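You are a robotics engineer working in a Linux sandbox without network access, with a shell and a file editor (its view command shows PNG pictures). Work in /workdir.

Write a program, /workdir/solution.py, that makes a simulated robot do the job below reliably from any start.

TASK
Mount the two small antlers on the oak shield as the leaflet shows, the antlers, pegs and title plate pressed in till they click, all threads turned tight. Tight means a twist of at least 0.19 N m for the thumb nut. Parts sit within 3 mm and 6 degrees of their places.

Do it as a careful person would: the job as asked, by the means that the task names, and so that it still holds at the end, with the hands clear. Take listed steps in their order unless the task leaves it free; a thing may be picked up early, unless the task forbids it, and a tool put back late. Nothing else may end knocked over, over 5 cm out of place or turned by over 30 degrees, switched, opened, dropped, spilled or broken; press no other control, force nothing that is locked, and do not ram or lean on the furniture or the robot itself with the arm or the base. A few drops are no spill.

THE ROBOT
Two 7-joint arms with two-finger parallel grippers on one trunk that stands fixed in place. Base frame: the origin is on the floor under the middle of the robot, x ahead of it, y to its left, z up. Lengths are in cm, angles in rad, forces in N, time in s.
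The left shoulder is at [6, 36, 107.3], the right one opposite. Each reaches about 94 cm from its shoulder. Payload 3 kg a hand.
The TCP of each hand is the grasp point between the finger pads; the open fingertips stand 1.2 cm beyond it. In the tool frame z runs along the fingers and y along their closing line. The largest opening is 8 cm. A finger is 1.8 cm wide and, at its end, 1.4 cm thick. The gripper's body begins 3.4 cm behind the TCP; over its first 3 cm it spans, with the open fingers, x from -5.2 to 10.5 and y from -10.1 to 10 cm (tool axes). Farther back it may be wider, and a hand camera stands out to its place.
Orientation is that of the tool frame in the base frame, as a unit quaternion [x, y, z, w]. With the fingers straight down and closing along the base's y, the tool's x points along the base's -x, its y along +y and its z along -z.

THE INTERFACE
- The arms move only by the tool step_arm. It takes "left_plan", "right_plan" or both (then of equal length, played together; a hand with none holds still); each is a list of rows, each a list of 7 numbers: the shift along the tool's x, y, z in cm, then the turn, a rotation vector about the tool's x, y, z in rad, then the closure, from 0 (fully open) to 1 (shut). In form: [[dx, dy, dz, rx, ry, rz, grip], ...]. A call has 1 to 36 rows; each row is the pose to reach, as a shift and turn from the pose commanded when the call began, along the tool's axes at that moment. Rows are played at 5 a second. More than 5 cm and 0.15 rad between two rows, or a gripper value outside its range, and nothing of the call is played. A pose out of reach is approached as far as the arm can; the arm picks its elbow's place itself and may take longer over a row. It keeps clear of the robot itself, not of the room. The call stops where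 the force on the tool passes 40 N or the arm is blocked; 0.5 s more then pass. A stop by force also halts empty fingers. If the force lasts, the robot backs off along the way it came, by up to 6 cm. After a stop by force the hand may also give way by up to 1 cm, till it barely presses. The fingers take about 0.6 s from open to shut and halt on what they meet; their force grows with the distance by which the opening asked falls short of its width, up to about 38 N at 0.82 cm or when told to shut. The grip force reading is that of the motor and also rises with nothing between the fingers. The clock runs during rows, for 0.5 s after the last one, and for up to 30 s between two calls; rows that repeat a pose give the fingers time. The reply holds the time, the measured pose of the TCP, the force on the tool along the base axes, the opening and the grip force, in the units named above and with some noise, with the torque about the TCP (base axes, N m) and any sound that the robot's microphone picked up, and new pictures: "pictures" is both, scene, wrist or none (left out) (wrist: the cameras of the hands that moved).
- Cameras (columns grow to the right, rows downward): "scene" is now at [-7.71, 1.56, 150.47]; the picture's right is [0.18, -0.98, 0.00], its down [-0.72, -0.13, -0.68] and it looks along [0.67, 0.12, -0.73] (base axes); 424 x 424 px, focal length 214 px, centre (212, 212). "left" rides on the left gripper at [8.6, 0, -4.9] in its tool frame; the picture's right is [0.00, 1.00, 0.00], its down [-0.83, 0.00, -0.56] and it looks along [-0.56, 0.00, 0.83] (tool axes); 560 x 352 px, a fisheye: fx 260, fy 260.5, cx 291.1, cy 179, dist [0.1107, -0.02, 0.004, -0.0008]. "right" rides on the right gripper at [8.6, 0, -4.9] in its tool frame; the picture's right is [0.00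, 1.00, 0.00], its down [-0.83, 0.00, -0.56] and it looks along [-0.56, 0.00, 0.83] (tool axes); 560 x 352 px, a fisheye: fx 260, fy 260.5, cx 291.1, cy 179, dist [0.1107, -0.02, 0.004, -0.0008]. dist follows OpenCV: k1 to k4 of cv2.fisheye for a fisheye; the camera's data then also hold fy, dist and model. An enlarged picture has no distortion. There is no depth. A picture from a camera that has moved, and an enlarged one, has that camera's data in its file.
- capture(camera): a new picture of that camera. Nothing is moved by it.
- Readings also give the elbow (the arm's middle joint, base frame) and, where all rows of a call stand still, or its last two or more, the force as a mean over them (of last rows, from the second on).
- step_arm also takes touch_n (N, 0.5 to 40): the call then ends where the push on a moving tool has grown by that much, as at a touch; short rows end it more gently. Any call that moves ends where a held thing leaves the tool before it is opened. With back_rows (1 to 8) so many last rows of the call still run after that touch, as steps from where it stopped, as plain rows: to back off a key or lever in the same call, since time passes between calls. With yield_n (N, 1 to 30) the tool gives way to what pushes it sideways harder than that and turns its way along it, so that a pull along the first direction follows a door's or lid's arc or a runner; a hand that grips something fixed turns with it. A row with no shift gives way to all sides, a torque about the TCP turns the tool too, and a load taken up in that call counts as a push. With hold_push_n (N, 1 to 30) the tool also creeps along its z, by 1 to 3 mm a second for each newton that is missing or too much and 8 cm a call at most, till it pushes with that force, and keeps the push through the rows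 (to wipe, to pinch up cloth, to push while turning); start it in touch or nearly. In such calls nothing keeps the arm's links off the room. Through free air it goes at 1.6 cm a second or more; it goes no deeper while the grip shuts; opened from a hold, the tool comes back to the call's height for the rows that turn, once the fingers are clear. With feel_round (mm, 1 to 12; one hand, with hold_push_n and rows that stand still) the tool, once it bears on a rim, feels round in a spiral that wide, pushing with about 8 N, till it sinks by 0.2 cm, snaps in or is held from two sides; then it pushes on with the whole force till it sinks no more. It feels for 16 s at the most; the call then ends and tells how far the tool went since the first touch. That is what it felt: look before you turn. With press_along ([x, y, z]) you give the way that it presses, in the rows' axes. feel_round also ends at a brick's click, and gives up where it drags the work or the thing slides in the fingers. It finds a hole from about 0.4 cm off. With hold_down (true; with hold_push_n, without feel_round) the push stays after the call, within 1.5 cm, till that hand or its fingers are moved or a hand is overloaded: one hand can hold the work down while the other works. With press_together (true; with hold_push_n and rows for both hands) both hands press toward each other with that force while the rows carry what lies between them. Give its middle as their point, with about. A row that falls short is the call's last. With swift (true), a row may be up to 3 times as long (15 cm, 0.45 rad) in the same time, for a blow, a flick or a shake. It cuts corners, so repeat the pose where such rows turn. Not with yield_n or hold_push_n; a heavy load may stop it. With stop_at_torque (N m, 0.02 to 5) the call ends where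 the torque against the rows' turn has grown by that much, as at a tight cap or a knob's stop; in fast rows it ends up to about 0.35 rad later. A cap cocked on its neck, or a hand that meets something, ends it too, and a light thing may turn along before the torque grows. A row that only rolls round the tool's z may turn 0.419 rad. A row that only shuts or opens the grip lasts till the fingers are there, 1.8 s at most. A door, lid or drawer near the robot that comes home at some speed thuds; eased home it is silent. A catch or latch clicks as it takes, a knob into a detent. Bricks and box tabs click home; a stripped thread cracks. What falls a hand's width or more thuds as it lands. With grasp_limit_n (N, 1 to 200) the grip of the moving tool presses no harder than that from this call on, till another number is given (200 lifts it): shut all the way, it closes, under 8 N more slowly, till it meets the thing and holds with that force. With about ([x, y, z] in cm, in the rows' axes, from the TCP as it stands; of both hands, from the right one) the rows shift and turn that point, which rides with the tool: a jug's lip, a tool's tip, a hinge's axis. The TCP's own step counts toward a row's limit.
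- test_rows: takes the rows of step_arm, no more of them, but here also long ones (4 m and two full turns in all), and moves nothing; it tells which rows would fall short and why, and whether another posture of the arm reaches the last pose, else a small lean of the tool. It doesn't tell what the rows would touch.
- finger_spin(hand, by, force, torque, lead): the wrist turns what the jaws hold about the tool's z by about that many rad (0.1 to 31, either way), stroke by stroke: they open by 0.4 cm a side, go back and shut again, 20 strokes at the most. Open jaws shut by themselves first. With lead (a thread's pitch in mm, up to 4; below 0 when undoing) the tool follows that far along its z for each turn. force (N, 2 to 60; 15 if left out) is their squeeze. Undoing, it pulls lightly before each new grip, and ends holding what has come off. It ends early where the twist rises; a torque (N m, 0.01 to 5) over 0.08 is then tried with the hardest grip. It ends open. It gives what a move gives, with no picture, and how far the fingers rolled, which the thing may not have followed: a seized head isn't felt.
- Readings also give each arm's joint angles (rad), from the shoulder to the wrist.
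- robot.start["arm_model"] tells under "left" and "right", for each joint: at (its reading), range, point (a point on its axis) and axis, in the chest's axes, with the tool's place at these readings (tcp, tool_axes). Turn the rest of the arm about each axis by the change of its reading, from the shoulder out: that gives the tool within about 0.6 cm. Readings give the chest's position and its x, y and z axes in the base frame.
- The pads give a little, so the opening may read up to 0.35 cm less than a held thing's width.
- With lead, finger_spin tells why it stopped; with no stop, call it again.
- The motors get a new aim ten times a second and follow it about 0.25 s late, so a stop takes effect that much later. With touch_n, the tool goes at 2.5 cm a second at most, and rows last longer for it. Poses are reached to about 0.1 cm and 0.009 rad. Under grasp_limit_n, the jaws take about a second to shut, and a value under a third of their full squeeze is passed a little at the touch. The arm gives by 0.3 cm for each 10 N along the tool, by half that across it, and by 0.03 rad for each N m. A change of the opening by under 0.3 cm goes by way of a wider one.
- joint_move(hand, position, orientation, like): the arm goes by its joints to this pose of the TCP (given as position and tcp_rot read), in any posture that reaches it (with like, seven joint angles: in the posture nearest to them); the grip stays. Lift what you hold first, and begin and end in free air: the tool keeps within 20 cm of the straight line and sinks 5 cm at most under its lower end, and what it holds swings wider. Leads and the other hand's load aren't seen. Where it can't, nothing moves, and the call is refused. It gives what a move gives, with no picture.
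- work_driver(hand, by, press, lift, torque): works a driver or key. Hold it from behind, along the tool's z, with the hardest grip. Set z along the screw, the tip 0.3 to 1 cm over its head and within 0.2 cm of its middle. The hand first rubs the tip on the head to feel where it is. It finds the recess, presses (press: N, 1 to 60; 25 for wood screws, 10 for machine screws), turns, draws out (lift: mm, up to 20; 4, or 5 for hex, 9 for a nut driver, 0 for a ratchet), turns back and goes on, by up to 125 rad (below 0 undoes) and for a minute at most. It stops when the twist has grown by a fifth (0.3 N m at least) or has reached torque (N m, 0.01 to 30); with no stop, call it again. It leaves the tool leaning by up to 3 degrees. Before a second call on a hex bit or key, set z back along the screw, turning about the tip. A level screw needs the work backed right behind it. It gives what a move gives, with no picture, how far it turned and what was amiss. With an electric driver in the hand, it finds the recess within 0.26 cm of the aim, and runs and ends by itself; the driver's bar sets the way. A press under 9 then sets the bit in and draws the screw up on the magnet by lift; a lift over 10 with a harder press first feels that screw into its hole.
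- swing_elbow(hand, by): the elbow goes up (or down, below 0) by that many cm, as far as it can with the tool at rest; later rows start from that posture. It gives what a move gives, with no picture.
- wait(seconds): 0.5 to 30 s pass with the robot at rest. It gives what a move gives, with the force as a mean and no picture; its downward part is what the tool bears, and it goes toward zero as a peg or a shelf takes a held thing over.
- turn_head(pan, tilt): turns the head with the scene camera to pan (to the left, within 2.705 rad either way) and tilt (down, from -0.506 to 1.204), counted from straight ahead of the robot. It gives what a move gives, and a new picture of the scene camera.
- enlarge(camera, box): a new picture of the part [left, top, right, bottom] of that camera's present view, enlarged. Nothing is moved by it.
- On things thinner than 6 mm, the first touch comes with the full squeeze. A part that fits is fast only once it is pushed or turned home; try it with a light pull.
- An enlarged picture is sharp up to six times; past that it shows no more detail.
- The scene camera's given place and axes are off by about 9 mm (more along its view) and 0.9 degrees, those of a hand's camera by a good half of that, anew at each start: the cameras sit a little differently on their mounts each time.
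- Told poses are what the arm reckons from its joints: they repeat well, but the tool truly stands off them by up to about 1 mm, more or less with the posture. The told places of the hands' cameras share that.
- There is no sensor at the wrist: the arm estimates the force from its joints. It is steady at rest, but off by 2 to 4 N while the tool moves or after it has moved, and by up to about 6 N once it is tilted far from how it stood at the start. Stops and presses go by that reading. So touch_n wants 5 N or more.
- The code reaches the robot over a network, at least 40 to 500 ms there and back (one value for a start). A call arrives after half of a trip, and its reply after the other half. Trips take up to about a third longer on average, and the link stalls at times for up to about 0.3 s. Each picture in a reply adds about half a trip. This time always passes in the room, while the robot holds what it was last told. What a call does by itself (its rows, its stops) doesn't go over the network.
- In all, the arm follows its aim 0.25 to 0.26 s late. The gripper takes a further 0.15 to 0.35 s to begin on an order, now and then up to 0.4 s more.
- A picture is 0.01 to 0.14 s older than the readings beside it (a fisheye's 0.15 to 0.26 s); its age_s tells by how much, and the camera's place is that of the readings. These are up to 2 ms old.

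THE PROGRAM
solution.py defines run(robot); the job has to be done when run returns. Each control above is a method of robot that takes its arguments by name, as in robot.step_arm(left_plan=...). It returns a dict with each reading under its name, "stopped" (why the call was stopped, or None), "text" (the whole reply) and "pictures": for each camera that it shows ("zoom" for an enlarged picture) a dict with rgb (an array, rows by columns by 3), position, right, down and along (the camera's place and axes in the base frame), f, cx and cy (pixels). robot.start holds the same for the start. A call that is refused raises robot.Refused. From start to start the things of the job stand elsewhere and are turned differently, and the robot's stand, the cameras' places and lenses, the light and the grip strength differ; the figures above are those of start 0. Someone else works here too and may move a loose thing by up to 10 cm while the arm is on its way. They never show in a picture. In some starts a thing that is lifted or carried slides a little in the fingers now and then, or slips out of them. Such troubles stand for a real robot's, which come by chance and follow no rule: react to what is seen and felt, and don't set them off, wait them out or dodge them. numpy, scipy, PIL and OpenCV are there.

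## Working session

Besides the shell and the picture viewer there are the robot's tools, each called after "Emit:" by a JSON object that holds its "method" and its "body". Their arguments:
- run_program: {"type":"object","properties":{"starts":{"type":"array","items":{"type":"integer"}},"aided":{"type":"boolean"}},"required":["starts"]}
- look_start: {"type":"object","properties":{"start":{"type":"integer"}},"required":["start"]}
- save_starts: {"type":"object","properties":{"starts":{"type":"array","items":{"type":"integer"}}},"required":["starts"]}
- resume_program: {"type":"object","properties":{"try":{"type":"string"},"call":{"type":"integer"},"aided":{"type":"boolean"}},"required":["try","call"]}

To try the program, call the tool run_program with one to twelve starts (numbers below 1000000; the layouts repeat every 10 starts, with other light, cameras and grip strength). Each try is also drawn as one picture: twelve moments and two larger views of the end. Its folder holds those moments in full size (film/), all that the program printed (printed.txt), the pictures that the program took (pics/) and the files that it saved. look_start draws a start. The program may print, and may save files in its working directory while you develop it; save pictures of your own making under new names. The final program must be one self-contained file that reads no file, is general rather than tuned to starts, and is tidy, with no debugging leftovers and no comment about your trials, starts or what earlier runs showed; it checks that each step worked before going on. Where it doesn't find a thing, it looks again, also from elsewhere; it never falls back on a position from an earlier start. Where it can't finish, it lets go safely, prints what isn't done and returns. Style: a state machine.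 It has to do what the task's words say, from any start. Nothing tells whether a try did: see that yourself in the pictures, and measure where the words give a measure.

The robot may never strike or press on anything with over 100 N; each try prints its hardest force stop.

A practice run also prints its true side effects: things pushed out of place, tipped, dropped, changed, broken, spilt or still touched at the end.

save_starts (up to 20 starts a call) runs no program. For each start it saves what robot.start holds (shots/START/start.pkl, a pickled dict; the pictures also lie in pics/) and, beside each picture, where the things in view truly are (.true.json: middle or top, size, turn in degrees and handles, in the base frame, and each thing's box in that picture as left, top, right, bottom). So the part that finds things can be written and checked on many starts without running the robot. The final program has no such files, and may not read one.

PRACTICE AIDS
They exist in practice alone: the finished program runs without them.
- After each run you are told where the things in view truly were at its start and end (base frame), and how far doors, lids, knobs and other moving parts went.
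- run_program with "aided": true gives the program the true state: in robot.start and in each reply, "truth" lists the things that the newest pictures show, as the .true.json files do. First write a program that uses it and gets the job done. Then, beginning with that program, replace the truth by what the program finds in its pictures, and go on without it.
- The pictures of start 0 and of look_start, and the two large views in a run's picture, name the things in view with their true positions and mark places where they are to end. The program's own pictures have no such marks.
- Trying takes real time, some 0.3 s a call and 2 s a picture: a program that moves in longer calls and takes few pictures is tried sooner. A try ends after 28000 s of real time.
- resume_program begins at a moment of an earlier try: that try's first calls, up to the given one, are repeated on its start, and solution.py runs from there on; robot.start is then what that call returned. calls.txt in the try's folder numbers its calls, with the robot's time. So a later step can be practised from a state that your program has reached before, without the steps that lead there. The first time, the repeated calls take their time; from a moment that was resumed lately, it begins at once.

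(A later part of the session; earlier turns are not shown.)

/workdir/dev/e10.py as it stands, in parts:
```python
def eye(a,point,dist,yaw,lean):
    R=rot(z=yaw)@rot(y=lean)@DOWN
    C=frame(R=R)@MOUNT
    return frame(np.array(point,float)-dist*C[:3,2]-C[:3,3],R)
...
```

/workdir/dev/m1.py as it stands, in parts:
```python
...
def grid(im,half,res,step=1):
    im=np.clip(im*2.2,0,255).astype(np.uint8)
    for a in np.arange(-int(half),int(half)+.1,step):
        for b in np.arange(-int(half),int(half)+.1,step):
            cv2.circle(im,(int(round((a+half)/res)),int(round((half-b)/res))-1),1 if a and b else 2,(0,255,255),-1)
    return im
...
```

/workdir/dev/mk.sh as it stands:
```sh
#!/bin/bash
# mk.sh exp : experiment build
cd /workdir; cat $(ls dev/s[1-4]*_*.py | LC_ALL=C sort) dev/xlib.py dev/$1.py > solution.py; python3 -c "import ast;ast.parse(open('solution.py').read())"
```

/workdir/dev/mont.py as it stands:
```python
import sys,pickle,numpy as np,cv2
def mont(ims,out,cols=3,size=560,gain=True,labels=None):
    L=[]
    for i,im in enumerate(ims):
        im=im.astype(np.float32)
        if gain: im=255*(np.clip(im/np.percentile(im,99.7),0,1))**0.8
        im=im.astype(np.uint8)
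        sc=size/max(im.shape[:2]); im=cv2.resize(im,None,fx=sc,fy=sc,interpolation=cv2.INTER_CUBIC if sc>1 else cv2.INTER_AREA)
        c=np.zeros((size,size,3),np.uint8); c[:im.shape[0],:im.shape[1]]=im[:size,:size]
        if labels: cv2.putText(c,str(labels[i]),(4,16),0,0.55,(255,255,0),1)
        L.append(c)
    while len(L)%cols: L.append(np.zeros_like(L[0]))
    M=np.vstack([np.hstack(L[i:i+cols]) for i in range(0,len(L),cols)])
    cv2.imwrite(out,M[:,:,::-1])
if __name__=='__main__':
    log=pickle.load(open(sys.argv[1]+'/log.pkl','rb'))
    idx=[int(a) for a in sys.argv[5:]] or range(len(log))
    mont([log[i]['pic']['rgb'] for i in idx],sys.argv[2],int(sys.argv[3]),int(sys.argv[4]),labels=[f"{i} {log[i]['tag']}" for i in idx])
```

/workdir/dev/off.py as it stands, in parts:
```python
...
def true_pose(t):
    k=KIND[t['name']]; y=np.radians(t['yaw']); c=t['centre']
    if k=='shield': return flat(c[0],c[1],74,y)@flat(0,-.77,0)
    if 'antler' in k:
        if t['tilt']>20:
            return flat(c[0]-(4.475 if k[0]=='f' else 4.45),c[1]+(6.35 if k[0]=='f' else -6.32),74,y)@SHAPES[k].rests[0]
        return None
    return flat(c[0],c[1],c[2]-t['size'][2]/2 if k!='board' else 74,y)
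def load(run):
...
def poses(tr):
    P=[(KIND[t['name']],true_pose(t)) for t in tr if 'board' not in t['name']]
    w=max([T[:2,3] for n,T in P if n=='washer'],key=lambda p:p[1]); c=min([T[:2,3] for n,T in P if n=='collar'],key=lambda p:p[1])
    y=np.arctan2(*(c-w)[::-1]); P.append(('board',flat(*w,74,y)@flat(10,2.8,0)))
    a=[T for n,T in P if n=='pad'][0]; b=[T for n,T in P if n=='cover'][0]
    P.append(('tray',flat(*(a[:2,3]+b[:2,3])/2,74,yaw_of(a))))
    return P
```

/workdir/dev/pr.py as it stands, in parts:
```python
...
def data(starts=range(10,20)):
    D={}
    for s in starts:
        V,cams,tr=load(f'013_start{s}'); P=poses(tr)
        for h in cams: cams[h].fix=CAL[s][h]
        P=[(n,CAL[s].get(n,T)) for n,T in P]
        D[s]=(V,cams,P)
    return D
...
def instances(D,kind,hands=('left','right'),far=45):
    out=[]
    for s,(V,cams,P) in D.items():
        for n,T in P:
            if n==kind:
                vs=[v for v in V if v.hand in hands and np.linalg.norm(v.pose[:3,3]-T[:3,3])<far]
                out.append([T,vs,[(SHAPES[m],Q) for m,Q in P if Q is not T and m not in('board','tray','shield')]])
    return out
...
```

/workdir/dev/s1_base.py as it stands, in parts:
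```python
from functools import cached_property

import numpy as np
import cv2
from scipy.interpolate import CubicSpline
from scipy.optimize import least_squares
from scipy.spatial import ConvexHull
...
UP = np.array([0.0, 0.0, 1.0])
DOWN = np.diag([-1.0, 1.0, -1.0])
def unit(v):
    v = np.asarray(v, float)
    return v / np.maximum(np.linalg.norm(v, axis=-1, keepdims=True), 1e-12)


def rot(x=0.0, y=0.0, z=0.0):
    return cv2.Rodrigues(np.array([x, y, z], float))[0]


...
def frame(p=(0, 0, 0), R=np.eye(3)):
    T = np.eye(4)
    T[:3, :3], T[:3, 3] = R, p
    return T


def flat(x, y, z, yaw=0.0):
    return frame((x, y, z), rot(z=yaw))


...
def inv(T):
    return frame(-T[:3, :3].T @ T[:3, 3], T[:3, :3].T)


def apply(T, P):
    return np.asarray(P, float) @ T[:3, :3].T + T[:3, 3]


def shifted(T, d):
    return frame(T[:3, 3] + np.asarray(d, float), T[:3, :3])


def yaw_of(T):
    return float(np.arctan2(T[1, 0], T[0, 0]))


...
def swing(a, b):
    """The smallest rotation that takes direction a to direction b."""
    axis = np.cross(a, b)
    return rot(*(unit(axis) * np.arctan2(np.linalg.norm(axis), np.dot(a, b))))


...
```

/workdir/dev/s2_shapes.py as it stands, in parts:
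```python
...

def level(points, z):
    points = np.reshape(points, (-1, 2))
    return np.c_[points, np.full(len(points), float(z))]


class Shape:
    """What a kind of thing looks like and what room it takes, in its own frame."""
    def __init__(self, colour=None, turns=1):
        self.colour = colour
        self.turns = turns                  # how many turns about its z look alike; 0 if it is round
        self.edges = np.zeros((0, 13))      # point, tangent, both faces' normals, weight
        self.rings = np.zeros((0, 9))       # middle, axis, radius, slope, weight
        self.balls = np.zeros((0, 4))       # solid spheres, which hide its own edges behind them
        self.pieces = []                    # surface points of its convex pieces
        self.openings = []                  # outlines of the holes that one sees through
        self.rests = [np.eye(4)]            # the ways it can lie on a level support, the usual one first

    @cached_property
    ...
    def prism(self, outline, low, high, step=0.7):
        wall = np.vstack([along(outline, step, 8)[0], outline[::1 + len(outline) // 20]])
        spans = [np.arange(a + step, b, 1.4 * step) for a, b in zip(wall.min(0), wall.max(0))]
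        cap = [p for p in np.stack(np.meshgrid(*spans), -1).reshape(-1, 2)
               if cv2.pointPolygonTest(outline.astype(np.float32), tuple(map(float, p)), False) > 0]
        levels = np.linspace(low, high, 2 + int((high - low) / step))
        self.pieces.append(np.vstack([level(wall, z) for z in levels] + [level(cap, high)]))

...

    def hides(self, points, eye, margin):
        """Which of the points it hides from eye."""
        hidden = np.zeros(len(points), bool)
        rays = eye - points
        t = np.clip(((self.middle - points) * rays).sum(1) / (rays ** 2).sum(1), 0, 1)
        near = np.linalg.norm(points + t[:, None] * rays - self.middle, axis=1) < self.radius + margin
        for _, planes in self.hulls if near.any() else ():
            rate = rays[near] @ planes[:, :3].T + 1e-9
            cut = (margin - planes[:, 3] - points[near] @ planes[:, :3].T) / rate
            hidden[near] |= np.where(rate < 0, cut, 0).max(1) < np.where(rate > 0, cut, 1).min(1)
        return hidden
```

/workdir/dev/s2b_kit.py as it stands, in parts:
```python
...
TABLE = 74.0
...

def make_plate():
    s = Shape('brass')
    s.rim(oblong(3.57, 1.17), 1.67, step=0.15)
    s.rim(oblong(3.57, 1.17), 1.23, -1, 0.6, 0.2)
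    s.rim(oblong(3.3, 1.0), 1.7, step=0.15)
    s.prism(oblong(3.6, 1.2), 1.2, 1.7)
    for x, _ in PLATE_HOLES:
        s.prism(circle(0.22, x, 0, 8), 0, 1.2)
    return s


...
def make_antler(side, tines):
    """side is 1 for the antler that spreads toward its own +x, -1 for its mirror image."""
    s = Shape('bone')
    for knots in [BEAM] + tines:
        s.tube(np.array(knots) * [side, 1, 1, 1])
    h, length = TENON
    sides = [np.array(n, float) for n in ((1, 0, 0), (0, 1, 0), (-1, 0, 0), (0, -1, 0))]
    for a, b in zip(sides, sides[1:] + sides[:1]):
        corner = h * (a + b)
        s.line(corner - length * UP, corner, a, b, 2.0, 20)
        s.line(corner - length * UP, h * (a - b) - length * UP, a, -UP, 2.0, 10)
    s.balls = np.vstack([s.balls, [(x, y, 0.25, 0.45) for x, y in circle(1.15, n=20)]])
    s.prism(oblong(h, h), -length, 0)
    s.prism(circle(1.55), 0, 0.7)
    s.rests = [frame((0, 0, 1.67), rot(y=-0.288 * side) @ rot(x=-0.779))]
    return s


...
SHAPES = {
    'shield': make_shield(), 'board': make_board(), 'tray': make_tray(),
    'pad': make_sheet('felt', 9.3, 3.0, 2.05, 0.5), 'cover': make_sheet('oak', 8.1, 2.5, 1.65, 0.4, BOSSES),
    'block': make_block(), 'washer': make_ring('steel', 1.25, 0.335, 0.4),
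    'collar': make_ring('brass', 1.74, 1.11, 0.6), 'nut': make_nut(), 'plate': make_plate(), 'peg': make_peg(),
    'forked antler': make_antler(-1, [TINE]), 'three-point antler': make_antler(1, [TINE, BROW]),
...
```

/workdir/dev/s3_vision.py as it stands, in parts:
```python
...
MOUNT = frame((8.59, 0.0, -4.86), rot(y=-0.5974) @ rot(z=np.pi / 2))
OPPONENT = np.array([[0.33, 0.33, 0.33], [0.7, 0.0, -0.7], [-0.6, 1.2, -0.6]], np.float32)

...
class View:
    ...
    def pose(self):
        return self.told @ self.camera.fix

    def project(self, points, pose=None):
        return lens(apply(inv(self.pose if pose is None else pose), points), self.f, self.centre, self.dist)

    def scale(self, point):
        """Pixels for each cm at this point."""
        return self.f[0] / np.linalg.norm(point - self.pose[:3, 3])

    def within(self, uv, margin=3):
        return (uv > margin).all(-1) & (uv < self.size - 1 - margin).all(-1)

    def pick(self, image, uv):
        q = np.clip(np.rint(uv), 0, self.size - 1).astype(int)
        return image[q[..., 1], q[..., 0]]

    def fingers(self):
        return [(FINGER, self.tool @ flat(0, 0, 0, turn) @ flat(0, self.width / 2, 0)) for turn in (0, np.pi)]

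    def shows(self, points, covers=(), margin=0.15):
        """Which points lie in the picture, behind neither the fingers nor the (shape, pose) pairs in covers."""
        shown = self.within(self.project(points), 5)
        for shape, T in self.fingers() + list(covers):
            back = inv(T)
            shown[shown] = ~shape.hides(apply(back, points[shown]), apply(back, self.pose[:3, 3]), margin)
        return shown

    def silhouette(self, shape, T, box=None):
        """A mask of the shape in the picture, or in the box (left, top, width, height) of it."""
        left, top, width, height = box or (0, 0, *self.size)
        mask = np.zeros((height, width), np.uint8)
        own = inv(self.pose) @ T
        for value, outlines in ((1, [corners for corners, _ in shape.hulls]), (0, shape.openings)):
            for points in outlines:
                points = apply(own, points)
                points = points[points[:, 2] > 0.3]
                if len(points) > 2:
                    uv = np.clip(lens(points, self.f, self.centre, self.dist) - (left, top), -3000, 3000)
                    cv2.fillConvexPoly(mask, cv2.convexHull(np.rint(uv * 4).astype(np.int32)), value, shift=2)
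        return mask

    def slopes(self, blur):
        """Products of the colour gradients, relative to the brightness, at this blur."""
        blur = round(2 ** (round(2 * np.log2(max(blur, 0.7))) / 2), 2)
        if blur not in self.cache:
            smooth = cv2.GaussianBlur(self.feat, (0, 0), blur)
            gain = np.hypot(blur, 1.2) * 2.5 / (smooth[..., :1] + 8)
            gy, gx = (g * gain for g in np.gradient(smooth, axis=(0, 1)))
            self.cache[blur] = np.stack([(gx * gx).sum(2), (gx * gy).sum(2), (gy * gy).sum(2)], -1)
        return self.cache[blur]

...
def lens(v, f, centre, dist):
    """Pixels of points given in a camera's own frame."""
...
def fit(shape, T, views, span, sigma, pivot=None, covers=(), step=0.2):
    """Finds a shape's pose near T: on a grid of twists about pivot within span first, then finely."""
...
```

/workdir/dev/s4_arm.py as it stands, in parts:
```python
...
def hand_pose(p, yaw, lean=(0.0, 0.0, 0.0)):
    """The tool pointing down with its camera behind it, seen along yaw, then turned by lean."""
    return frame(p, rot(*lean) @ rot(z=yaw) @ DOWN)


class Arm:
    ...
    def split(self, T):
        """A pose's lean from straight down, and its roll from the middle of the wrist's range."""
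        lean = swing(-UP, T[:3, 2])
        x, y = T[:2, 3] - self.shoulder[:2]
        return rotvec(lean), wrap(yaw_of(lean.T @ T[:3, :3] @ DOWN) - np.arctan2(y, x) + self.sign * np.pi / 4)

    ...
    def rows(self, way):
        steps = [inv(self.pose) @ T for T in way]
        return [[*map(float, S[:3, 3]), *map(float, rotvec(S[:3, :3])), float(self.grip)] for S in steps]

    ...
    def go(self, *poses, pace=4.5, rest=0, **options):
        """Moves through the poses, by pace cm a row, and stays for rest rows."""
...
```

```bash
cd /workdir/dev
python3 - <<'EOF'
s=open('s2_shapes.py').read()
a=s.index('    def hides(')
s=s[:a]+'''    def pierce(self, points, rays, margin=0.0):
        """The shares of their lengths at which rays from the points enter and leave it; 1 and 0 if they miss."""
        first, last = np.ones(len(points)), np.zeros(len(points))
        t = np.clip(((self.middle - points) * rays).sum(1) / (rays ** 2).sum(1), 0, 1)
        near = np.flatnonzero(norm(points + t[:, None] * rays - self.middle, axis=1) < self.radius + margin)
        for _, planes in self.hulls if len(near) else ():
            rate = rays[near] @ planes[:, :3].T + 1e-9
            cut = (margin - planes[:, 3] - points[near] @ planes[:, :3].T) / rate
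            enter, leave = np.where(rate < 0, cut, 0).max(1), np.where(rate > 0, cut, 1).min(1)
            hit = enter < leave
            first[near[hit]] = np.minimum(first[near[hit]], enter[hit])
            last[near[hit]] = np.maximum(last[near[hit]], leave[hit])
        return first, last

    def hides(self, T, points, eye, margin):
        """Which of the points it hides from eye when it stands at T."""
        first, last = self.pierce(apply(inv(T), points), (eye - points) @ T[:3, :3], margin)
        return first < last

    def heights(self, T, xy, margin=0.0):
        """The heights of its underside and its top over places xy; high and low where it is not."""
        low, tall = -20.0, 200.0
        first, last = self.pierce(apply(inv(T), level(xy, low)), np.tile(tall * T[2, :3], (len(xy), 1)), margin)
        return low + tall * first, low + tall * last

    def resting(self, up):
        """Its pose on a support at height 0 when its own direction up points upward."""
        R = swing(unit(up), UP) if up[2] > -0.999 else DOWN
        return frame((0, 0, -(self.body @ R[2]).min()), R)

    def stencil(self, T):
        """Points on its top with the height of its underside there, and points just beside it."""
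        body = apply(T, self.body)
        low, high = body.min(0)[:2] - 1.3, body.max(0)[:2] + 1.3
        xy = grid(low, high, 0.15)
        under, top = (h.reshape(xy.shape[:2]) for h in self.heights(T, xy.reshape(-1, 2)))
        mask = top > under
        for outline in self.openings if T[2, 2] ** 2 > 0.9 else ():
            outline = apply(T, outline)[:, :2]
            mask &= norm(xy - outline.mean(0), axis=2) > norm(outline[0] - outline.mean(0))
        away, nearest = distance_transform_edt(~mask, 0.15, return_indices=True)
        inner = np.dstack([xy, top, under])[distance_transform_edt(mask, 0.15) > 0.25]
        outer = np.dstack([xy, maximum_filter(top, 5)[tuple(nearest)]])[(away > 0.45) & (away < 0.8)]
        return spread(inner, 70), spread(outer, 50)
'''
s=s.replace("        self.rests = [np.eye(4)]            # the ways it can lie on a level support, the usual one first\n",
"        self.ups = [UP]                     # its directions that can point up when it lies, the usual one first\n")
s=s.replace('''def level(points, z):''','''def grid(low, high, step):
    return np.stack(np.meshgrid(*[np.arange(a, b, step) for a, b in zip(low, high)], indexing='ij'), -1)


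def spread(rows, n):
    """At most n of the rows, evenly taken."""
    return rows if len(rows) <= n else rows[(np.arange(n) * 0.618034 % 1 * len(rows)).astype(int)]


def level(points, z):''')
s=s.replace('''        spans = [np.arange(a + step, b, 1.4 * step) for a, b in zip(wall.min(0), wall.max(0))]
        cap = [p for p in np.stack(np.meshgrid(*spans), -1).reshape(-1, 2)
''','''        cap = [p for p in grid(wall.min(0) + step, wall.max(0), 1.4 * step).reshape(-1, 2)
''')
s=s.replace('np.linalg.norm','norm')
open('s2_shapes.py','w').write(s)
s=open('s1_base.py').read()
s=s.replace('np.linalg.norm','norm').replace('import cv2\n','import cv2\nfrom numpy.linalg import norm\n').replace('from scipy.optimize','from scipy.ndimage import distance_transform_edt, maximum_filter\nfrom scipy.optimize')
open('s1_base.py','w').write(s)
s=open('s2b_kit.py').read()
s=s.replace("    s.rests = [frame((0, 0, 1.67), rot(y=-0.288 * side) @ rot(x=-0.779))]\n","    s.ups = [(0.284 * side, -0.673, 0.683)]\n")
s=s.replace("def make_plate():\n    s = Shape('brass')","def make_plate():\n    s = Shape('gilt')")
open('s2b_kit.py','w').write(s)
s=open('s3_vision.py').read()
s=s.replace('np.linalg.norm','norm')
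s=s.replace('''            back = inv(T)
            shown[shown] = ~shape.hides(apply(back, points[shown]), apply(back, self.pose[:3, 3]), margin)
''','''            shown[shown] = ~shape.hides(T, points[shown], self.pose[:3, 3], margin)
''').replace('covers=(), margin=0.15','covers=(), margin=0.1')
a=s.index('    def silhouette('); b=s.index('    def slopes(')
s=s[:a]+'''    def skyline(self, covers):
        """For each pixel, the height at which its ray meets the fingers or the covers at the earliest."""
        sky = np.zeros(self.size[::-1], np.float32)
        pieces = [apply(T, corners) for shape, T in self.fingers() + list(covers) for corners, _ in shape.hulls]
        for points in sorted(pieces, key=lambda points: points[:, 2].max()):
            own = apply(inv(self.pose), points)
            own = own[own[:, 2] > 0.3]
            if len(own) > 2:
                uv = np.clip(lens(own, self.f, self.centre, self.dist), -3000, 3000)
                cv2.fillConvexPoly(sky, cv2.convexHull(np.rint(uv).astype(np.int32)), float(points[:, 2].max()))
        return cv2.dilate(sky, np.ones((3, 3)))

    @cached_property
    def tint(self):
        return np.log(cv2.GaussianBlur(self.rgb.astype(np.float32), (0, 0), 1.0) + 4) @ TINTS.T

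    def likeness(self, colour):
        """How well each pixel has this colour, from 0 to 1."""
        middle, spread_ = np.array(COLOURS[colour], np.float32)
        off = (((self.tint - self.camera.table - middle) / spread_) ** 2).sum(2)
        return 1 / (1 + (off / 5) ** 3)

'''+s[b:]
s=s.replace('''OPPONENT = ''','''TINTS = np.array([[1, 0, -1], [-0.5, 1, -0.5], [1 / 3, 1 / 3, 1 / 3]], np.float32)
COLOURS = {     # warmth, greenness and lightness against those of the table: their middle and their spread
    'table': ((0.0, 0.0, -0.1), (0.08, 0.04, 0.4)),
    'oak': ((1.17, 0.08, 0.0), (0.16, 0.05, 0.4)),
    'felt': ((0.18, 0.32, -0.4), (0.12, 0.07, 0.35)),
    'walnut': ((0.8, -0.03, -0.6), (0.25, 0.05, 0.35)),
    'steel': ((0.35, -0.01, 0.5), (0.12, 0.04, 0.35)),
    'brass': ((1.5, 0.35, -0.1), (0.35, 0.11, 0.55)),
    'gilt': ((1.17, 0.23, 0.15), (0.22, 0.06, 0.4)),
    'bone': ((0.52, 0.03, 0.2), (0.17, 0.04, 0.35)),
    'pine': ((0.73, 0.02, 0.15), (0.1, 0.035, 0.35)),
}
OPPONENT = ''')
open('s3_vision.py','w').write(s)
s=open('off.py').read()
s=s.replace("SHAPES[k].rests[0]","frame((0,0,1.67),rot(y=-0.288*(-1 if k[0]=='f' else 1))@rot(x=-0.779))").replace("flat(10,2.8,0)","flat(9.95,2.8,0)").replace("yaw_of(a))))","yaw_of(a))@flat(0,-.17,0)))")
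open('off.py','w').write(s)
s=open('s4_arm.py').read().replace('np.linalg.norm','norm'); open('s4_arm.py','w').write(s)
EOF
cat > s3b_scan.py <<'EOF'


# ---------------------------------------------------------------- finding things

AREA = np.array([[48.0, -36.0], [104.0, 80.0]])     # the corners of the place where things are looked for
CELL = 0.4
LAYERS = 26


def learn_table(camera, views):
    """The table's colour is that of the bluer part of what the views show at the table's height."""
    points = level(grid(*AREA, 1.0), TABLE)
    tints = np.vstack([view.pick(view.tint, view.project(points[view.shows(points)])) for view in views])
    blue = np.median(tints[tints[:, 0] < np.percentile(tints[:, 0], 40)], 0)
    camera.table = np.median(tints[norm(tints[:, :2] - blue[:2], axis=1) < 0.12], 0)


def relief(covers, xy, margin=0.0):
    """The height of the highest of the (shape, pose) pairs, or of the table, over places xy."""
    return np.max([np.full(len(xy), TABLE)] + [shape.heights(T, xy, margin)[1] for shape, T in covers], 0)


class Scan:
    """Views laid over a grid of cells above the table, in which things show by their colours."""

    def __init__(self, views, box=AREA):
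        self.views, self.low = views, box[0]
        self.xy = grid(*box, CELL)
        self.z = TABLE + CELL * np.arange(LAYERS)
        self.pixels = {}

    def layer(self, k):
        """For each view, the pixel of each cell of a layer, or -1."""
        if k not in self.pixels:
            self.pixels[k] = []
            for view in self.views:
                uv = view.project(level(self.xy, self.z[k]))
                index = np.rint(uv[:, 1]) * view.size[0] + np.rint(uv[:, 0])
                self.pixels[k].append(np.where(view.within(uv, 6), index, -1).astype(np.int32))
        return self.pixels[k]

    def fuse(self, colour, covers):
        """Gives a function for a layer's mean and least likeness to the colour, over the views that show it."""
        images = [(view.likeness(colour).ravel(), view.skyline(covers).ravel()) for view in self.views]

        @cache
        def fused(k):
            shown = np.array([(at >= 0) & (sky[at] < self.z[k] - 0.1) for (_, sky), at in zip(images, self.layer(k))])
            like = np.array([like[at] for (like, _), at in zip(images, self.layer(k))])
            mean = (like * shown).sum(0) / np.maximum(shown.sum(0), 1)
            return mean, np.minimum(np.where(shown, like, 1).min(0), mean)
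        return fused

    def cells(self, xy):
        q = np.clip(np.rint((xy - self.low) / CELL), 0, np.array(self.xy.shape[:2]) - 1).astype(int)
        return q[..., 0] * self.xy.shape[1] + q[..., 1]

    @staticmethod
    def read(fused, which, cells, z):
        layers = np.clip(np.rint((z - TABLE) / CELL), 0, LAYERS - 1).astype(int)
        values = np.zeros(layers.shape)
        for k in np.flatnonzero(np.bincount(layers.ravel())):
            at = layers == k
            values[at] = fused(k)[which][cells[at]]
        return values

    def guesses(self, shape, covers, ups, lifts=(0.0,), count=4):
        """The likeliest poses of a shape that lies on the table or on the covers, or by lifts higher."""
        fused = self.fuse(shape.colour, covers)
        ground = relief([(s, T) for s, T in covers], self.xy.reshape(-1, 2))
        stride = 1 + int(shape.radius / 7)
        places = self.xy[::stride, ::stride].reshape(-1, 2)
        found = []
        for up in ups:
            rest = shape.resting(up)
            inner, outer = shape.stencil(rest)
            anchor = inner[np.argmin(norm(inner[:, :2] - inner[:, :2].mean(0), axis=1))]
            rest = shifted(rest, [-anchor[0], -anchor[1], 0])
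            inner[:, :2] -= anchor[:2]
            outer[:, :2] -= anchor[:2]
            level_ = abs(rest[2, 2]) > 0.999
            turns = shape.turns if level_ else 1
            n = int(2 * np.pi * norm(inner[:, :2], axis=1).max() / (2.2 * stride * CELL) / turns) + 1 if turns else 1
            at = self.cells(places)
            likely = np.max([self.read(fused, 0, at, ground[at] + anchor[2] + h) for h in (0, 0.8, 1.6, 2.4)], 0)
            centres = spread(places[likely > 0.3], 6000)
            for yaw in np.arange(n) * 2 * np.pi / n / max(turns, 1) if len(centres) else ():
                R = rot(z=yaw)[:2, :2]
                on, off = (self.cells(centres[:, None] + points[:, :2] @ R.T) for points in (inner, outer))
                base = np.maximum(np.percentile(ground[on] - inner[:, 3], 96, axis=1), TABLE)
                for lift in lifts:
                    z = base[:, None] + lift
                    score = (self.read(fused, 0, on, z + inner[:, 2]).mean(1)
                             - self.read(fused, 1, off, z + outer[:, 2]).mean(1))
                    found += [(score[i], flat(*centres[i], z[i, 0], yaw) @ rest) for i in np.argsort(-score)[:25]]
        best = []
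        for score, T in sorted(found, key=lambda pair: -pair[0]):
            if score > 0.2 and len(best) < count and all(shape.apart(T, other) > 1.5 for _, other in best):
                best.append((score, T))
        return best
EOF
python3 - <<'EOF'
s=open('s2_shapes.py').read()
s=s.replace('''    def resting(self, up):''','''    def alike(self, T):
        """The poses that look the same as T."""
        n = self.turns or 24
        return [T @ flat(0, 0, 0, 2 * np.pi * k / n) for k in range(n)]

    def apart(self, A, B):
        """How far its points lie apart between two poses, as far as one can tell."""
        points = spread(self.body, 12)
        return min(norm(apply(A, points) - apply(T, points), axis=1).max() for T in self.alike(B))

    def resting(self, up):''')
open('s2_shapes.py','w').write(s)
s=open('s1_base.py').read().replace('import cached_property','import cache, cached_property'); open('s1_base.py','w').write(s)
EOF
cat > t1.py <<'EOF'
from pr import *
ORDER=[('shield',1),('board',1),('block',1),('forked antler',1),('three-point antler',1),('pad',1),('cover',1),('tray',1),('plate',1),('collar',2),('nut',2),('washer',2),('peg',3)]
for s,(V,cams,P) in data([int(a) for a in sys.argv[1:]]).items():
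    t0=time.time()
    for h in cams: learn_table(cams[h],[v for v in V if v.hand==h and v.tag=='survey'])
    sc=Scan([v for v in V if v.tag in('survey','start')]); known=[]; line=f'{s}: '
    for k,n in ORDER:
        sh=SHAPES[k]; t=time.time()
        G=sc.guesses(sh,known,sh.ups[:1],(0,1.6) if k in('pad','cover') else (0,),n+2)
        R=[]
        for score,T in G:
            vs=sorted(V,key=lambda v:-v.shows(apply(T,spread(sh.body,20)),known).mean()*v.scale(T[:3,3]))[:4]
            f=fit(sh,T,vs,[.8,.8,.8*(k=='plate'),0,0,.12*(sh.turns>0)],[1,1,.3,.03,.03,.2],covers=known,step=.25)
            err=min(sh.apart(f.pose,Q) for m,Q in P if m==k)
            R.append((score,f.match,err,f.pose))
        R.sort(key=lambda r:-r[0]-r[1]); known+=[(sh,r[3]) for r in R[:n]]
        line+=k[:6]+' '+' '.join(f'{r[0]*100:.0f}/{r[1]*100:.0f}/{r[2]:.1f}' for r in R[:n+1])+' | '
    print(line,round(time.time()-t0,1))
EOF
time python3 t1.py 10 11 12
```

```text
10: shield 80/24/21.7 79/14/5.8 | board 80/99/0.0 76/71/27.0 | block 83/97/0.1 70/96/0.1 | forked 84/18/104.7 81/7/92.7 | three- 83/19/30.9 83/17/34.9 | pad 84/96/0.2 86/83/0.3 | cover 81/99/0.2 75/99/0.2 | tray 63/16/61.3 62/16/58.9 | plate 58/71/7.1 55/72/0.3 | collar 66/98/0.1 49/40/5.3 | nut 87/94/0.2 79/98/0.2 | washer 81/100/0.1 79/99/0.0 76/34/36.6 | peg 75/94/0.2 78/92/0.2 76/88/0.1 68/48/42.1 |  10.7
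11: shield 79/18/28.5 81/15/5.0 | board 81/98/0.1 73/54/26.9 | block 83/97/0.2 70/97/0.2 | forked 78/16/81.8 79/13/95.2 | three- 79/20/26.8 79/8/28.0 | pad 89/98/0.2 91/75/1.1 | cover 85/98/0.1 74/47/1.5 | tray 54/22/51.2 54/15/55.0 | plate 96/77/7.1 89/77/0.3 | collar 71/98/0.1 47/27/70.6 45/29/70.5 | nut 89/95/0.2 87/96/0.2 63/39/20.6 | washer 68/48/36.7 66/49/53.2 74/27/36.3 | peg 75/91/0.2 74/86/0.2 71/82/0.2 66/51/29.2 |  9.9
12: shield 77/50/0.9 78/19/4.0 | board 80/99/0.0 76/73/27.0 | block 79/98/0.2 73/98/0.2 | forked 77/15/93.6 75/14/95.7 | three- 84/17/32.4 83/17/38.1 | pad 86/96/0.2 91/69/1.2 | cover 81/99/0.2 78/73/0.2 | tray 60/21/60.2 61/17/66.9 | plate 65/69/7.3 63/69/0.4 | collar 61/53/0.8 42/41/36.5 45/31/2.0 | nut 83/92/0.2 65/51/1.0 56/48/14.8 | washer 75/95/0.1 69/100/0.1 65/50/43.0 | peg 82/87/0.1 75/88/0.2 73/83/0.2 58/56/14.7 |  9.9
real	0m31.372s
user	0m34.648s
sys	0m0.627s
```

```bash
cd /workdir/dev
cat > s3b_scan.py <<'EOF'


# ---------------------------------------------------------------- finding things

AREA = np.array([[48.0, -36.0], [108.0, 80.0]])     # the corners of the place where things are looked for
CELL = 0.4
LAYERS = 26


def learn_table(camera, views):
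    """The table's colour is that of the bluer part of what the views show at the table's height."""
    points = level(grid(*AREA, 1.0), TABLE)
    tints = np.vstack([view.pick(view.tint, view.project(points[view.shows(points)])) for view in views])
    blue = np.median(tints[tints[:, 0] < np.percentile(tints[:, 0], 40)], 0)
    camera.table = np.median(tints[norm(tints[:, :2] - blue[:2], axis=1) < 0.12], 0)


def relief(covers, xy, margin=0.0):
    """The height of the highest of the (shape, pose) pairs, or of the table, over places xy."""
    return np.max([np.full(len(xy), TABLE)] + [shape.heights(T, xy, margin)[1] for shape, T in covers], 0)


class Scan:
    """Views laid over a grid of cells above the table, in which things show by their colours."""

    def __init__(self, views, box):
        self.views, self.box = views, box
        self.xy = grid(*box, CELL)
        self.pixels = {}

    def layer(self, k):
        """For each view, the pixel of each cell of a layer, or -1."""
        if k not in self.pixels:
            self.pixels[k] = []
            for view in self.views:
                uv = view.project(level(self.xy, TABLE + CELL * k))
                index = np.rint(uv[:, 1]) * view.size[0] + np.rint(uv[:, 0])
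                self.pixels[k].append(np.where(view.within(uv, 6), index, -1).astype(np.int32))
        return self.pixels[k]

    def fuse(self, colour, covers):
        """Gives a function that tells how well cells have the colour at heights z: 0 to 1, or 0.4 if hidden."""
        images = [(view.likeness(colour).ravel(), view.skyline(covers).ravel()) for view in self.views]
        layers = np.full((LAYERS, self.xy[..., 0].size), np.nan, np.float32)

        def read(cells, z):
            index = np.clip(np.rint((z - TABLE) / CELL), 0, LAYERS - 1).astype(int)
            for k in np.flatnonzero(np.bincount(index.ravel(), minlength=LAYERS) * np.isnan(layers[:, 0])):
                total, count = 0.004, 0.01
                for (like, sky), at in zip(images, self.layer(k)):
                    shown = (at >= 0) & (sky[at] < TABLE + CELL * k + 0.01)
                    total, count = total + like[at] * shown, count + shown
                layers[k] = total / count
            return layers[index, cells]
        return read

    def cells(self, xy):
        q = np.clip(np.rint((xy - self.box[0]) / CELL), 0, np.array(self.xy.shape[:2]) - 1).astype(int)
        return q[..., 0] * self.xy.shape[1] + q[..., 1]

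    def table(self):
        """The corners of the bare part of the table, which ends at the back where the leaflet stands."""
        bare = self.fuse('table', ())(self.cells(self.xy), np.full(self.xy.shape[:2], TABLE)) > 0.6
        x, y = self.xy[:, 0, 0], self.xy[0, :, 1]
        rows, columns = x[bare.sum(1) * CELL > 20], y[bare.sum(0) * CELL > 10]
        backs = [x[np.flatnonzero(column)[-1]] for column in bare.T if column.sum() * CELL > 10]
        return np.array([[rows[0], columns[0]], [np.percentile(backs, 20), columns[-1]]])

    def guesses(self, shape, covers, ups, lifts, count):
        """The likeliest poses of a shape that lies on the table or on the covers, or by lifts higher."""
        read = self.fuse(shape.colour, covers)
        ground = relief(covers, self.xy.reshape(-1, 2))
        stride = 1 + int(shape.radius / 7)
        places = self.xy[::stride, ::stride].reshape(-1, 2)
        found = []
        for up in ups:
            rest = shape.resting(up)
            inner, outer = shape.stencil(rest)
            anchor = inner[np.argmin(norm(inner[:, :2] - inner[:, :2].mean(0), axis=1))].copy()
            rest = shifted(rest, [-anchor[0], -anchor[1], 0])
            inner[:, :2] -= anchor[:2]
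            outer[:, :2] -= anchor[:2]
            turns = shape.turns if abs(rest[2, 2]) > 0.999 else 1
            n = int(2 * np.pi * norm(inner[:, :2], axis=1).max() / (2 * stride * CELL) / turns) + 1 if turns else 1
            at = self.cells(places)
            likely = np.max([read(at, ground[at] + anchor[2] + h) for h in (0, 0.8, 1.6, 2.4)], 0)
            centres = spread(places[likely > 0.42], 5000)
            for yaw in np.arange(n) * 2 * np.pi / n / max(turns, 1) if len(centres) else ():
                R = rot(z=yaw)[:2, :2]
                on, off = (self.cells(centres[:, None] + points[:, :2] @ R.T) for points in (inner, outer))
                base = np.maximum(np.sort(ground[on] - inner[:, 3], axis=1)[:, -3:][:, :1], TABLE)
                for z in (base + lift for lift in lifts):
                    score = read(on, z + inner[:, 2]).mean(1) - read(off, z + outer[:, 2]).mean(1)
                    found += [(score[i], centres[i], z[i, 0], yaw, rest) for i in np.argsort(-score)[:60]]
        best = []
        for score, centre, z, yaw, rest in sorted(found, key=lambda guess: -guess[0])[:300]:
            T = flat(*centre, z, yaw) @ rest
            if score > 0.15 and len(best) < count and all(shape.apart(T, other) > 1.8 for _, other in best):
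                best.append((score, T))
        return best
EOF
sed -i "s/Shape('gilt')/Shape('gilt', 2)/" s2b_kit.py
sed -i "s/import cache, cached_property/import cached_property/" s1_base.py
sed -i "s/sc=Scan(\[v for v in V if v.tag in('survey','start')\]); known=\[\]; line=f'{s}: '/vv=[v for v in V if v.tag in('survey','start')]; box=Scan(vv,AREA).table(); sc=Scan(vv,box+[[-1,-1],[1,1]]); known=[]; line=f'{s}: {box.ravel()} '/" t1.py
time python3 t1.py 10 11 12 13 14 15 16 17 18 19
```

```text
10: [ 54.  -18.8  97.6  79.6] shield 72/94/0.1 71/37/1.5 | board 65/99/0.0 62/99/0.0 | block 61/97/0.1 57/97/0.1 | forked 44/89/0.2 42/89/0.2 | three- 55/88/0.1 47/88/0.1 | pad 86/96/0.2 68/96/0.2 | cover 60/99/0.2 48/99/0.2 | tray 47/24/62.4 50/16/58.2 | plate 31/39/4.4 30/37/2.2 | collar 67/100/0.1 52/97/0.1 30/42/1.5 | nut 79/94/0.2 71/98/0.2 34/35/33.4 | washer 61/97/0.1 45/66/0.1 44/43/33.3 | peg 64/94/0.2 55/91/0.2 42/88/0.1 36/42/46.1 |  7.9
11: [ 54.  -28.8  98.4  79.6] shield 77/98/0.1 79/34/20.1 | board 68/98/0.1 72/70/27.0 | block 62/97/0.2 61/97/0.2 | forked 45/88/0.2 41/71/1.1 | three- 58/87/0.2 49/87/0.2 | pad 87/98/0.2 69/98/0.2 | cover 62/98/0.1 55/98/0.1 | tray 49/13/52.1 48/12/50.5 | plate 79/78/0.3 55/73/0.2 | collar 68/97/0.1 27/44/2.0 30/38/2.1 | nut 79/96/0.2 82/93/0.3 30/42/27.2 | washer 70/99/0.1 44/36/52.2 39/32/27.7 | peg 54/83/0.2 52/85/0.2 41/45/28.0 28/48/37.5 |  8.6
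12: [ 54.  -18.8  98.4  79.6] shield 77/98/0.1 71/98/0.1 | board 67/99/0.0 63/99/0.0 | block 64/98/0.2 54/65/0.9 | forked 47/86/0.3 42/85/0.2 | three- 53/94/0.1 49/94/0.1 | pad 88/96/0.2 66/96/0.2 | cover 65/98/0.2 49/99/0.2 | tray 47/18/59.9 48/15/60.1 | plate 78/77/0.2 53/59/1.3 | collar 82/98/0.1 25/46/1.5 22/41/36.5 | nut 78/95/0.2 77/90/0.1 31/49/21.2 | washer 66/100/0.1 46/40/54.0 38/38/28.1 | peg 68/87/0.1 44/88/0.2 47/82/0.2 35/56/53.5 |  9.5
13: [ 54.  -18.8  98.   79.6] shield 69/95/0.1 67/95/0.1 | board 66/99/0.1 64/73/27.0 | block 65/99/0.2 54/64/1.6 | forked 43/83/0.3 38/27/61.1 | three- 55/92/0.1 46/92/0.1 | pad 81/95/0.2 79/95/0.2 | cover 61/98/0.2 51/54/2.4 | tray 45/25/61.4 48/13/56.7 | plate 92/82/0.1 62/75/0.2 | collar 26/67/0.7 22/57/0.7 24/48/32.9 | nut 74/94/0.2 34/89/0.1 24/42/23.3 | washer 60/86/0.2 45/40/28.2 47/38/51.8 | peg 65/81/0.1 49/89/0.2 47/65/0.1 38/47/38.8 |  7.6
14: [ 54.  -23.6  99.2  79.6] shield 74/97/0.0 70/97/0.0 | board 58/86/0.1 54/86/0.1 | block 67/96/0.1 54/97/0.1 | forked 50/90/0.1 45/89/0.1 | three- 57/92/0.3 48/92/0.3 | pad 81/89/0.1 80/89/0.1 | cover 68/98/0.1 51/98/0.1 | tray 53/15/52.7 49/19/53.9 | plate 76/79/0.2 62/74/0.2 | collar 82/98/0.2 27/100/0.2 24/43/5.8 | nut 81/96/0.2 34/50/14.4 26/45/14.3 | washer 74/100/0.2 60/96/0.2 46/35/51.4 | peg 66/88/0.1 68/80/0.3 59/88/0.2 30/34/6.1 |  7.4
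15: [ 53.6 -28.8  98.4  79.6] shield 77/99/0.0 71/23/2.5 | board 70/98/0.0 65/97/0.0 | block 64/98/0.3 50/60/3.5 | forked 54/92/0.2 40/73/1.2 | three- 53/90/0.1 46/90/0.1 | pad 87/96/0.2 73/96/0.2 | cover 69/99/0.2 52/99/0.2 | tray 54/12/49.8 50/14/50.8 | plate 81/79/0.2 57/66/1.1 | collar 83/97/0.2 32/50/0.9 27/52/1.4 | nut 77/93/0.2 68/96/0.2 34/46/9.2 | washer 71/100/0.1 69/100/0.2 42/40/52.1 | peg 61/92/0.2 58/93/0.2 52/90/0.3 29/55/20.5 |  7.6
16: [ 54.  -24.   97.6  79.6] shield 74/97/0.1 69/33/20.0 | board 56/89/0.0 64/73/27.0 | block 63/99/0.1 51/62/1.5 | forked 52/91/0.1 42/71/1.1 | three- 55/93/0.1 49/93/0.1 | pad 83/97/0.2 78/97/0.2 | cover 69/99/0.1 52/99/0.1 | tray 50/15/53.4 48/15/55.8 | plate 66/75/0.2 49/49/2.2 | collar 80/97/0.1 23/45/6.7 23/42/5.6 | nut 84/95/0.2 76/96/0.1 28/45/23.3 | washer 71/100/0.1 54/99/0.1 50/39/52.3 | peg 70/88/0.3 61/91/0.2 36/59/61.9 39/42/54.9 |  7.1
17: [ 54.  -28.8  98.4  79.6] shield 72/98/0.0 69/98/0.0 | board 68/98/0.0 65/98/0.0 | block 66/98/0.2 54/59/2.4 | forked 48/88/0.1 45/34/65.9 | three- 58/88/0.1 49/88/0.1 | pad 93/95/0.2 68/49/3.4 | cover 65/99/0.2 59/99/0.2 | tray 51/20/54.1 51/11/53.9 | plate 92/57/0.2 61/46/1.1 | collar 76/97/0.1 20/47/2.0 18/39/1.6 | nut 74/95/0.1 73/91/0.1 29/45/27.3 | washer 50/40/52.1 36/46/1.0 41/33/27.9 | peg 64/92/0.3 55/88/0.2 46/85/0.1 29/37/13.1 |  7.1
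18: [ 53.6 -28.8  98.8  79.6] shield 74/97/0.0 72/97/0.0 | board 72/98/0.0 66/98/0.0 | block 63/95/0.2 56/95/0.2 | forked 57/94/0.3 42/92/0.3 | three- 52/90/0.2 51/90/0.2 | pad 90/93/0.2 73/93/0.2 | cover 71/99/0.2 51/50/2.2 | tray 51/17/57.4 50/16/62.0 | plate 42/88/0.3 49/74/0.4 | collar 74/96/0.1 21/41/12.3 26/36/1.3 | nut 89/93/0.1 65/93/0.2 33/45/12.5 | washer 50/45/51.8 38/39/27.7 34/37/51.9 | peg 71/91/0.1 65/93/0.3 49/90/0.2 63/39/13.7 |  7.3
19: [ 54.  -24.   98.   79.6] shield 75/97/0.0 74/97/0.0 | board 72/99/0.0 77/73/27.0 | block 61/96/0.2 53/60/1.5 | forked 47/89/0.2 39/89/0.2 | three- 56/91/0.1 50/91/0.1 | pad 87/96/0.2 72/49/2.8 | cover 64/98/0.2 59/98/0.2 | tray 49/20/62.3 51/16/58.2 | plate 88/74/0.1 59/74/0.1 | collar 67/99/0.1 66/69/0.8 36/54/1.5 | nut 80/98/0.2 78/96/0.2 30/49/12.9 | washer 70/97/0.1 59/69/0.6 38/55/49.4 | peg 50/91/0.1 47/93/0.1 43/91/0.2 34/53/33.8 |  6.8
real	1m18.856s
user	1m28.867s
sys	0m2.027s
```

```bash
cd /workdir; cat > dev/e11.py <<'EOF'
def body(R,L,Q):
    print({k:(v if k!='joints' else [(j['at'],j['range']) for j in v]) for k,v in R.start['arm_model']['left'].items()} if isinstance(R.start['arm_model']['left'],dict) else R.start['arm_model']['left'])
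    Q.go(hand_pose([42,-36,103],0)); out=[]
    for p in ([58,30,84],[78,10,84]):
        h=np.arctan2(p[1]-36,p[0]-6); L.go(hand_pose(np.array(p)+[0,0,8],h-np.pi/4),rest=1)
        for roll in (-2.7,-2.36,-1.8,-0.8,0,0.79,1.6,2.2,2.7):
            line=''
            for lean in (0.35,0.6,0.85):
                for d in range(8):
                    a=h+d*np.pi/4; y=h-np.pi/4+roll; lv=lean*np.array([np.sin(a),-np.cos(a),0])
                    t=R.test_rows(left_plan=L.rows([hand_pose(np.array(p)+[0,0,8],h-np.pi/4+roll/2),hand_pose(np.array(p)+[0,0,8],y),hand_pose(p,y,lv)]))['text']
                    out.append((p,roll,lean,d,t))
                    line+='.' if 'every row' in t else 'S' if 'stretched' in t else t.split('joint ')[1][0] if 'joint ' in t else 'x'
                line+=' '
            print(p[0],'%5.2f'%roll,line)
    pickle.dump(out,open('reach.pkl','wb'))
EOF
dev/mk.sh e11; python3 - <<'EOF'
import pickle,sys
sys.path.insert(0,'/workdir/dev')
from mont import mont
log=pickle.load(open('/workdir/runs/006_start1/log.pkl','rb'))
mont([log[i]['pic']['rgb'] for i in (0,1,2,4,5,7)],'/workdir/pics/a.png',3,560)
EOF
```

```text
(no output)
```

Emit:
{"method": "run_program", "body": {"starts": [0], "aided": true}}

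```text
start 0: the program ran to its end; ended at 198 s after 436 calls; force stops 0; side effects: none; picture: runs/014_start0/film.png
truly, at the start (base frame, cm): oak shield middle [70.1, 26.6, 77.5], turned 88.0 degrees; backing pad middle [61.8, 58.7, 75.8], turned -95.0 degrees; walnut block middle [78.9, 53.0, 75.7], turned -88.0 degrees; leather cover middle [70.7, 57.9, 75.8], turned -95.0 degrees; thick washer middle [64.1, 8.4, 76.5], turned -179.0 degrees; thick washer middle [64.2, 2.6, 76.5], turned -179.0 degrees; brass collar middle [64.3, -4.1, 76.6], turned -179.0 degrees; brass collar middle [64.4, -10.9, 76.6], turned -179.0 degrees; thumb nut middle [86.4, 33.6, 74.8], turned 99.0 degrees; thumb nut middle [89.4, 14.2, 74.8], turned -11.0 degrees; forked antler middle [91.3, 53.3, 74.9], turned -172.0 degrees; three-point antler middle [87.3, -5.3, 74.8], turned -8.0 degrees; title plate middle [58.5, -7.2, 74.8], turned -83.0 degrees; hanging peg middle [79.0, 8.7, 76.9], turned -63.0 degrees; hanging peg middle [56.9, 9.5, 76.9], turned -14.0 degrees; hanging peg middle [76.8, -10.3, 76.9], turned -6.0 degrees
truly, at the end (base frame, cm): oak shield middle [70.1, 26.6, 77.5], turned 88.0 degrees; backing pad middle [61.8, 58.7, 75.8], turned -95.0 degrees; walnut block middle [78.9, 53.0, 75.7], turned -88.0 degrees; leather cover middle [70.7, 57.9, 75.8], turned -95.0 degrees; thick washer middle [64.1, 8.4, 76.5], turned -179.0 degrees; thick washer middle [64.2, 2.6, 76.5], turned -179.0 degrees; brass collar middle [64.3, -4.1, 76.6], turned -179.0 degrees; brass collar middle [64.4, -10.9, 76.6], turned -179.0 degrees; thumb nut middle [86.4, 33.6, 74.8], turned 99.0 degrees; thumb nut middle [89.4, 14.2, 74.8], turned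 -11.0 degrees; forked antler middle [91.3, 53.3, 74.9], turned -172.0 degrees; three-point antler middle [87.3, -5.3, 74.8], turned -8.0 degrees; title plate middle [58.5, -7.2, 74.8], turned -83.0 degrees; hanging peg middle [79.0, 8.7, 76.9], turned -63.0 degrees; hanging peg middle [56.9, 9.5, 76.9], turned -14.0 degrees; hanging peg middle [76.8, -10.3, 76.9], turned -6.0 degrees
{'at': [0.01815, -0.21136, 0.08186, 2.38255, 0.02164, 0.96918, 0.08831], 'range': [[-2.86234, 2.86234], [-1.72788, 1.72788], [-2.86234, 2.86234], [0.10472, 3.03687], [-2.86234, 2.86234], [-0.57596, 3.12414], [-3.64774, 2.07694]], 'point': [[6.0, 36.0, 0.0], [6.0, 36.0, 0.0], [-0.63, 36.12, 30.9], [7.4, 35.3, 32.62], [43.58, 31.99, 17.71], [43.58, 31.99, 17.71], [52.36, 31.23, 7.02]], 'axis': [[0.0, 0.0, -1.0], [0.0181, 0.9998, 0.0], [0.2098, -0.0038, -0.9777], [0.098, 0.995, 0.0172], [-0.8217, 0.0712, 0.5654], [0.0858, 0.9963, -0.0007], [-0.0007, 0.0008, 1.0]], 'slides': [False, False, False, False, False, False, False], 'tcp': [52.36, 31.22, -2.98], 'tool_axes': [[-1.0, -0.0024, -0.0007], [-0.0024, 1.0, -0.0008], [0.0007, -0.0008, -1.0]]}
58 -2.70 ........ ........ ........ 
58 -2.36 ........ ........ ........ 
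58 -1.80 ........ ........ ........ 
58 -0.80 ........ ........ ........ 
58  0.00 ........ ........ ........ 
58  0.79 ........ ........ ........ 
58  1.60 ........ ........ ........ 
58  2.20 ........ ........ ........ 
58  2.70 ........ ........ ........ 
78 -2.70 ...SSS.. ...SSS.. ...SSS.. 
78 -2.36 ...SSS.. ...SSS.. ...SSS.. 
78 -1.80 ...SSS.. ...SSS.. ...SSS.. 
78 -0.80 ...SSS.. ...SSS.. ...SSS.. 
78  0.00 ...SSS.. ...SSS.. ...SSS.. 
78  0.79 ...SSS.. ...SSS.. ...SSS.. 
78  1.60 ...SSS.. ...SSS.. ...SSS.. 
78  2.20 ...SSS.. ...SSS.. ...SSS.. 
78  2.70 ...SSS.. ...SSS.. ...SSS..
```

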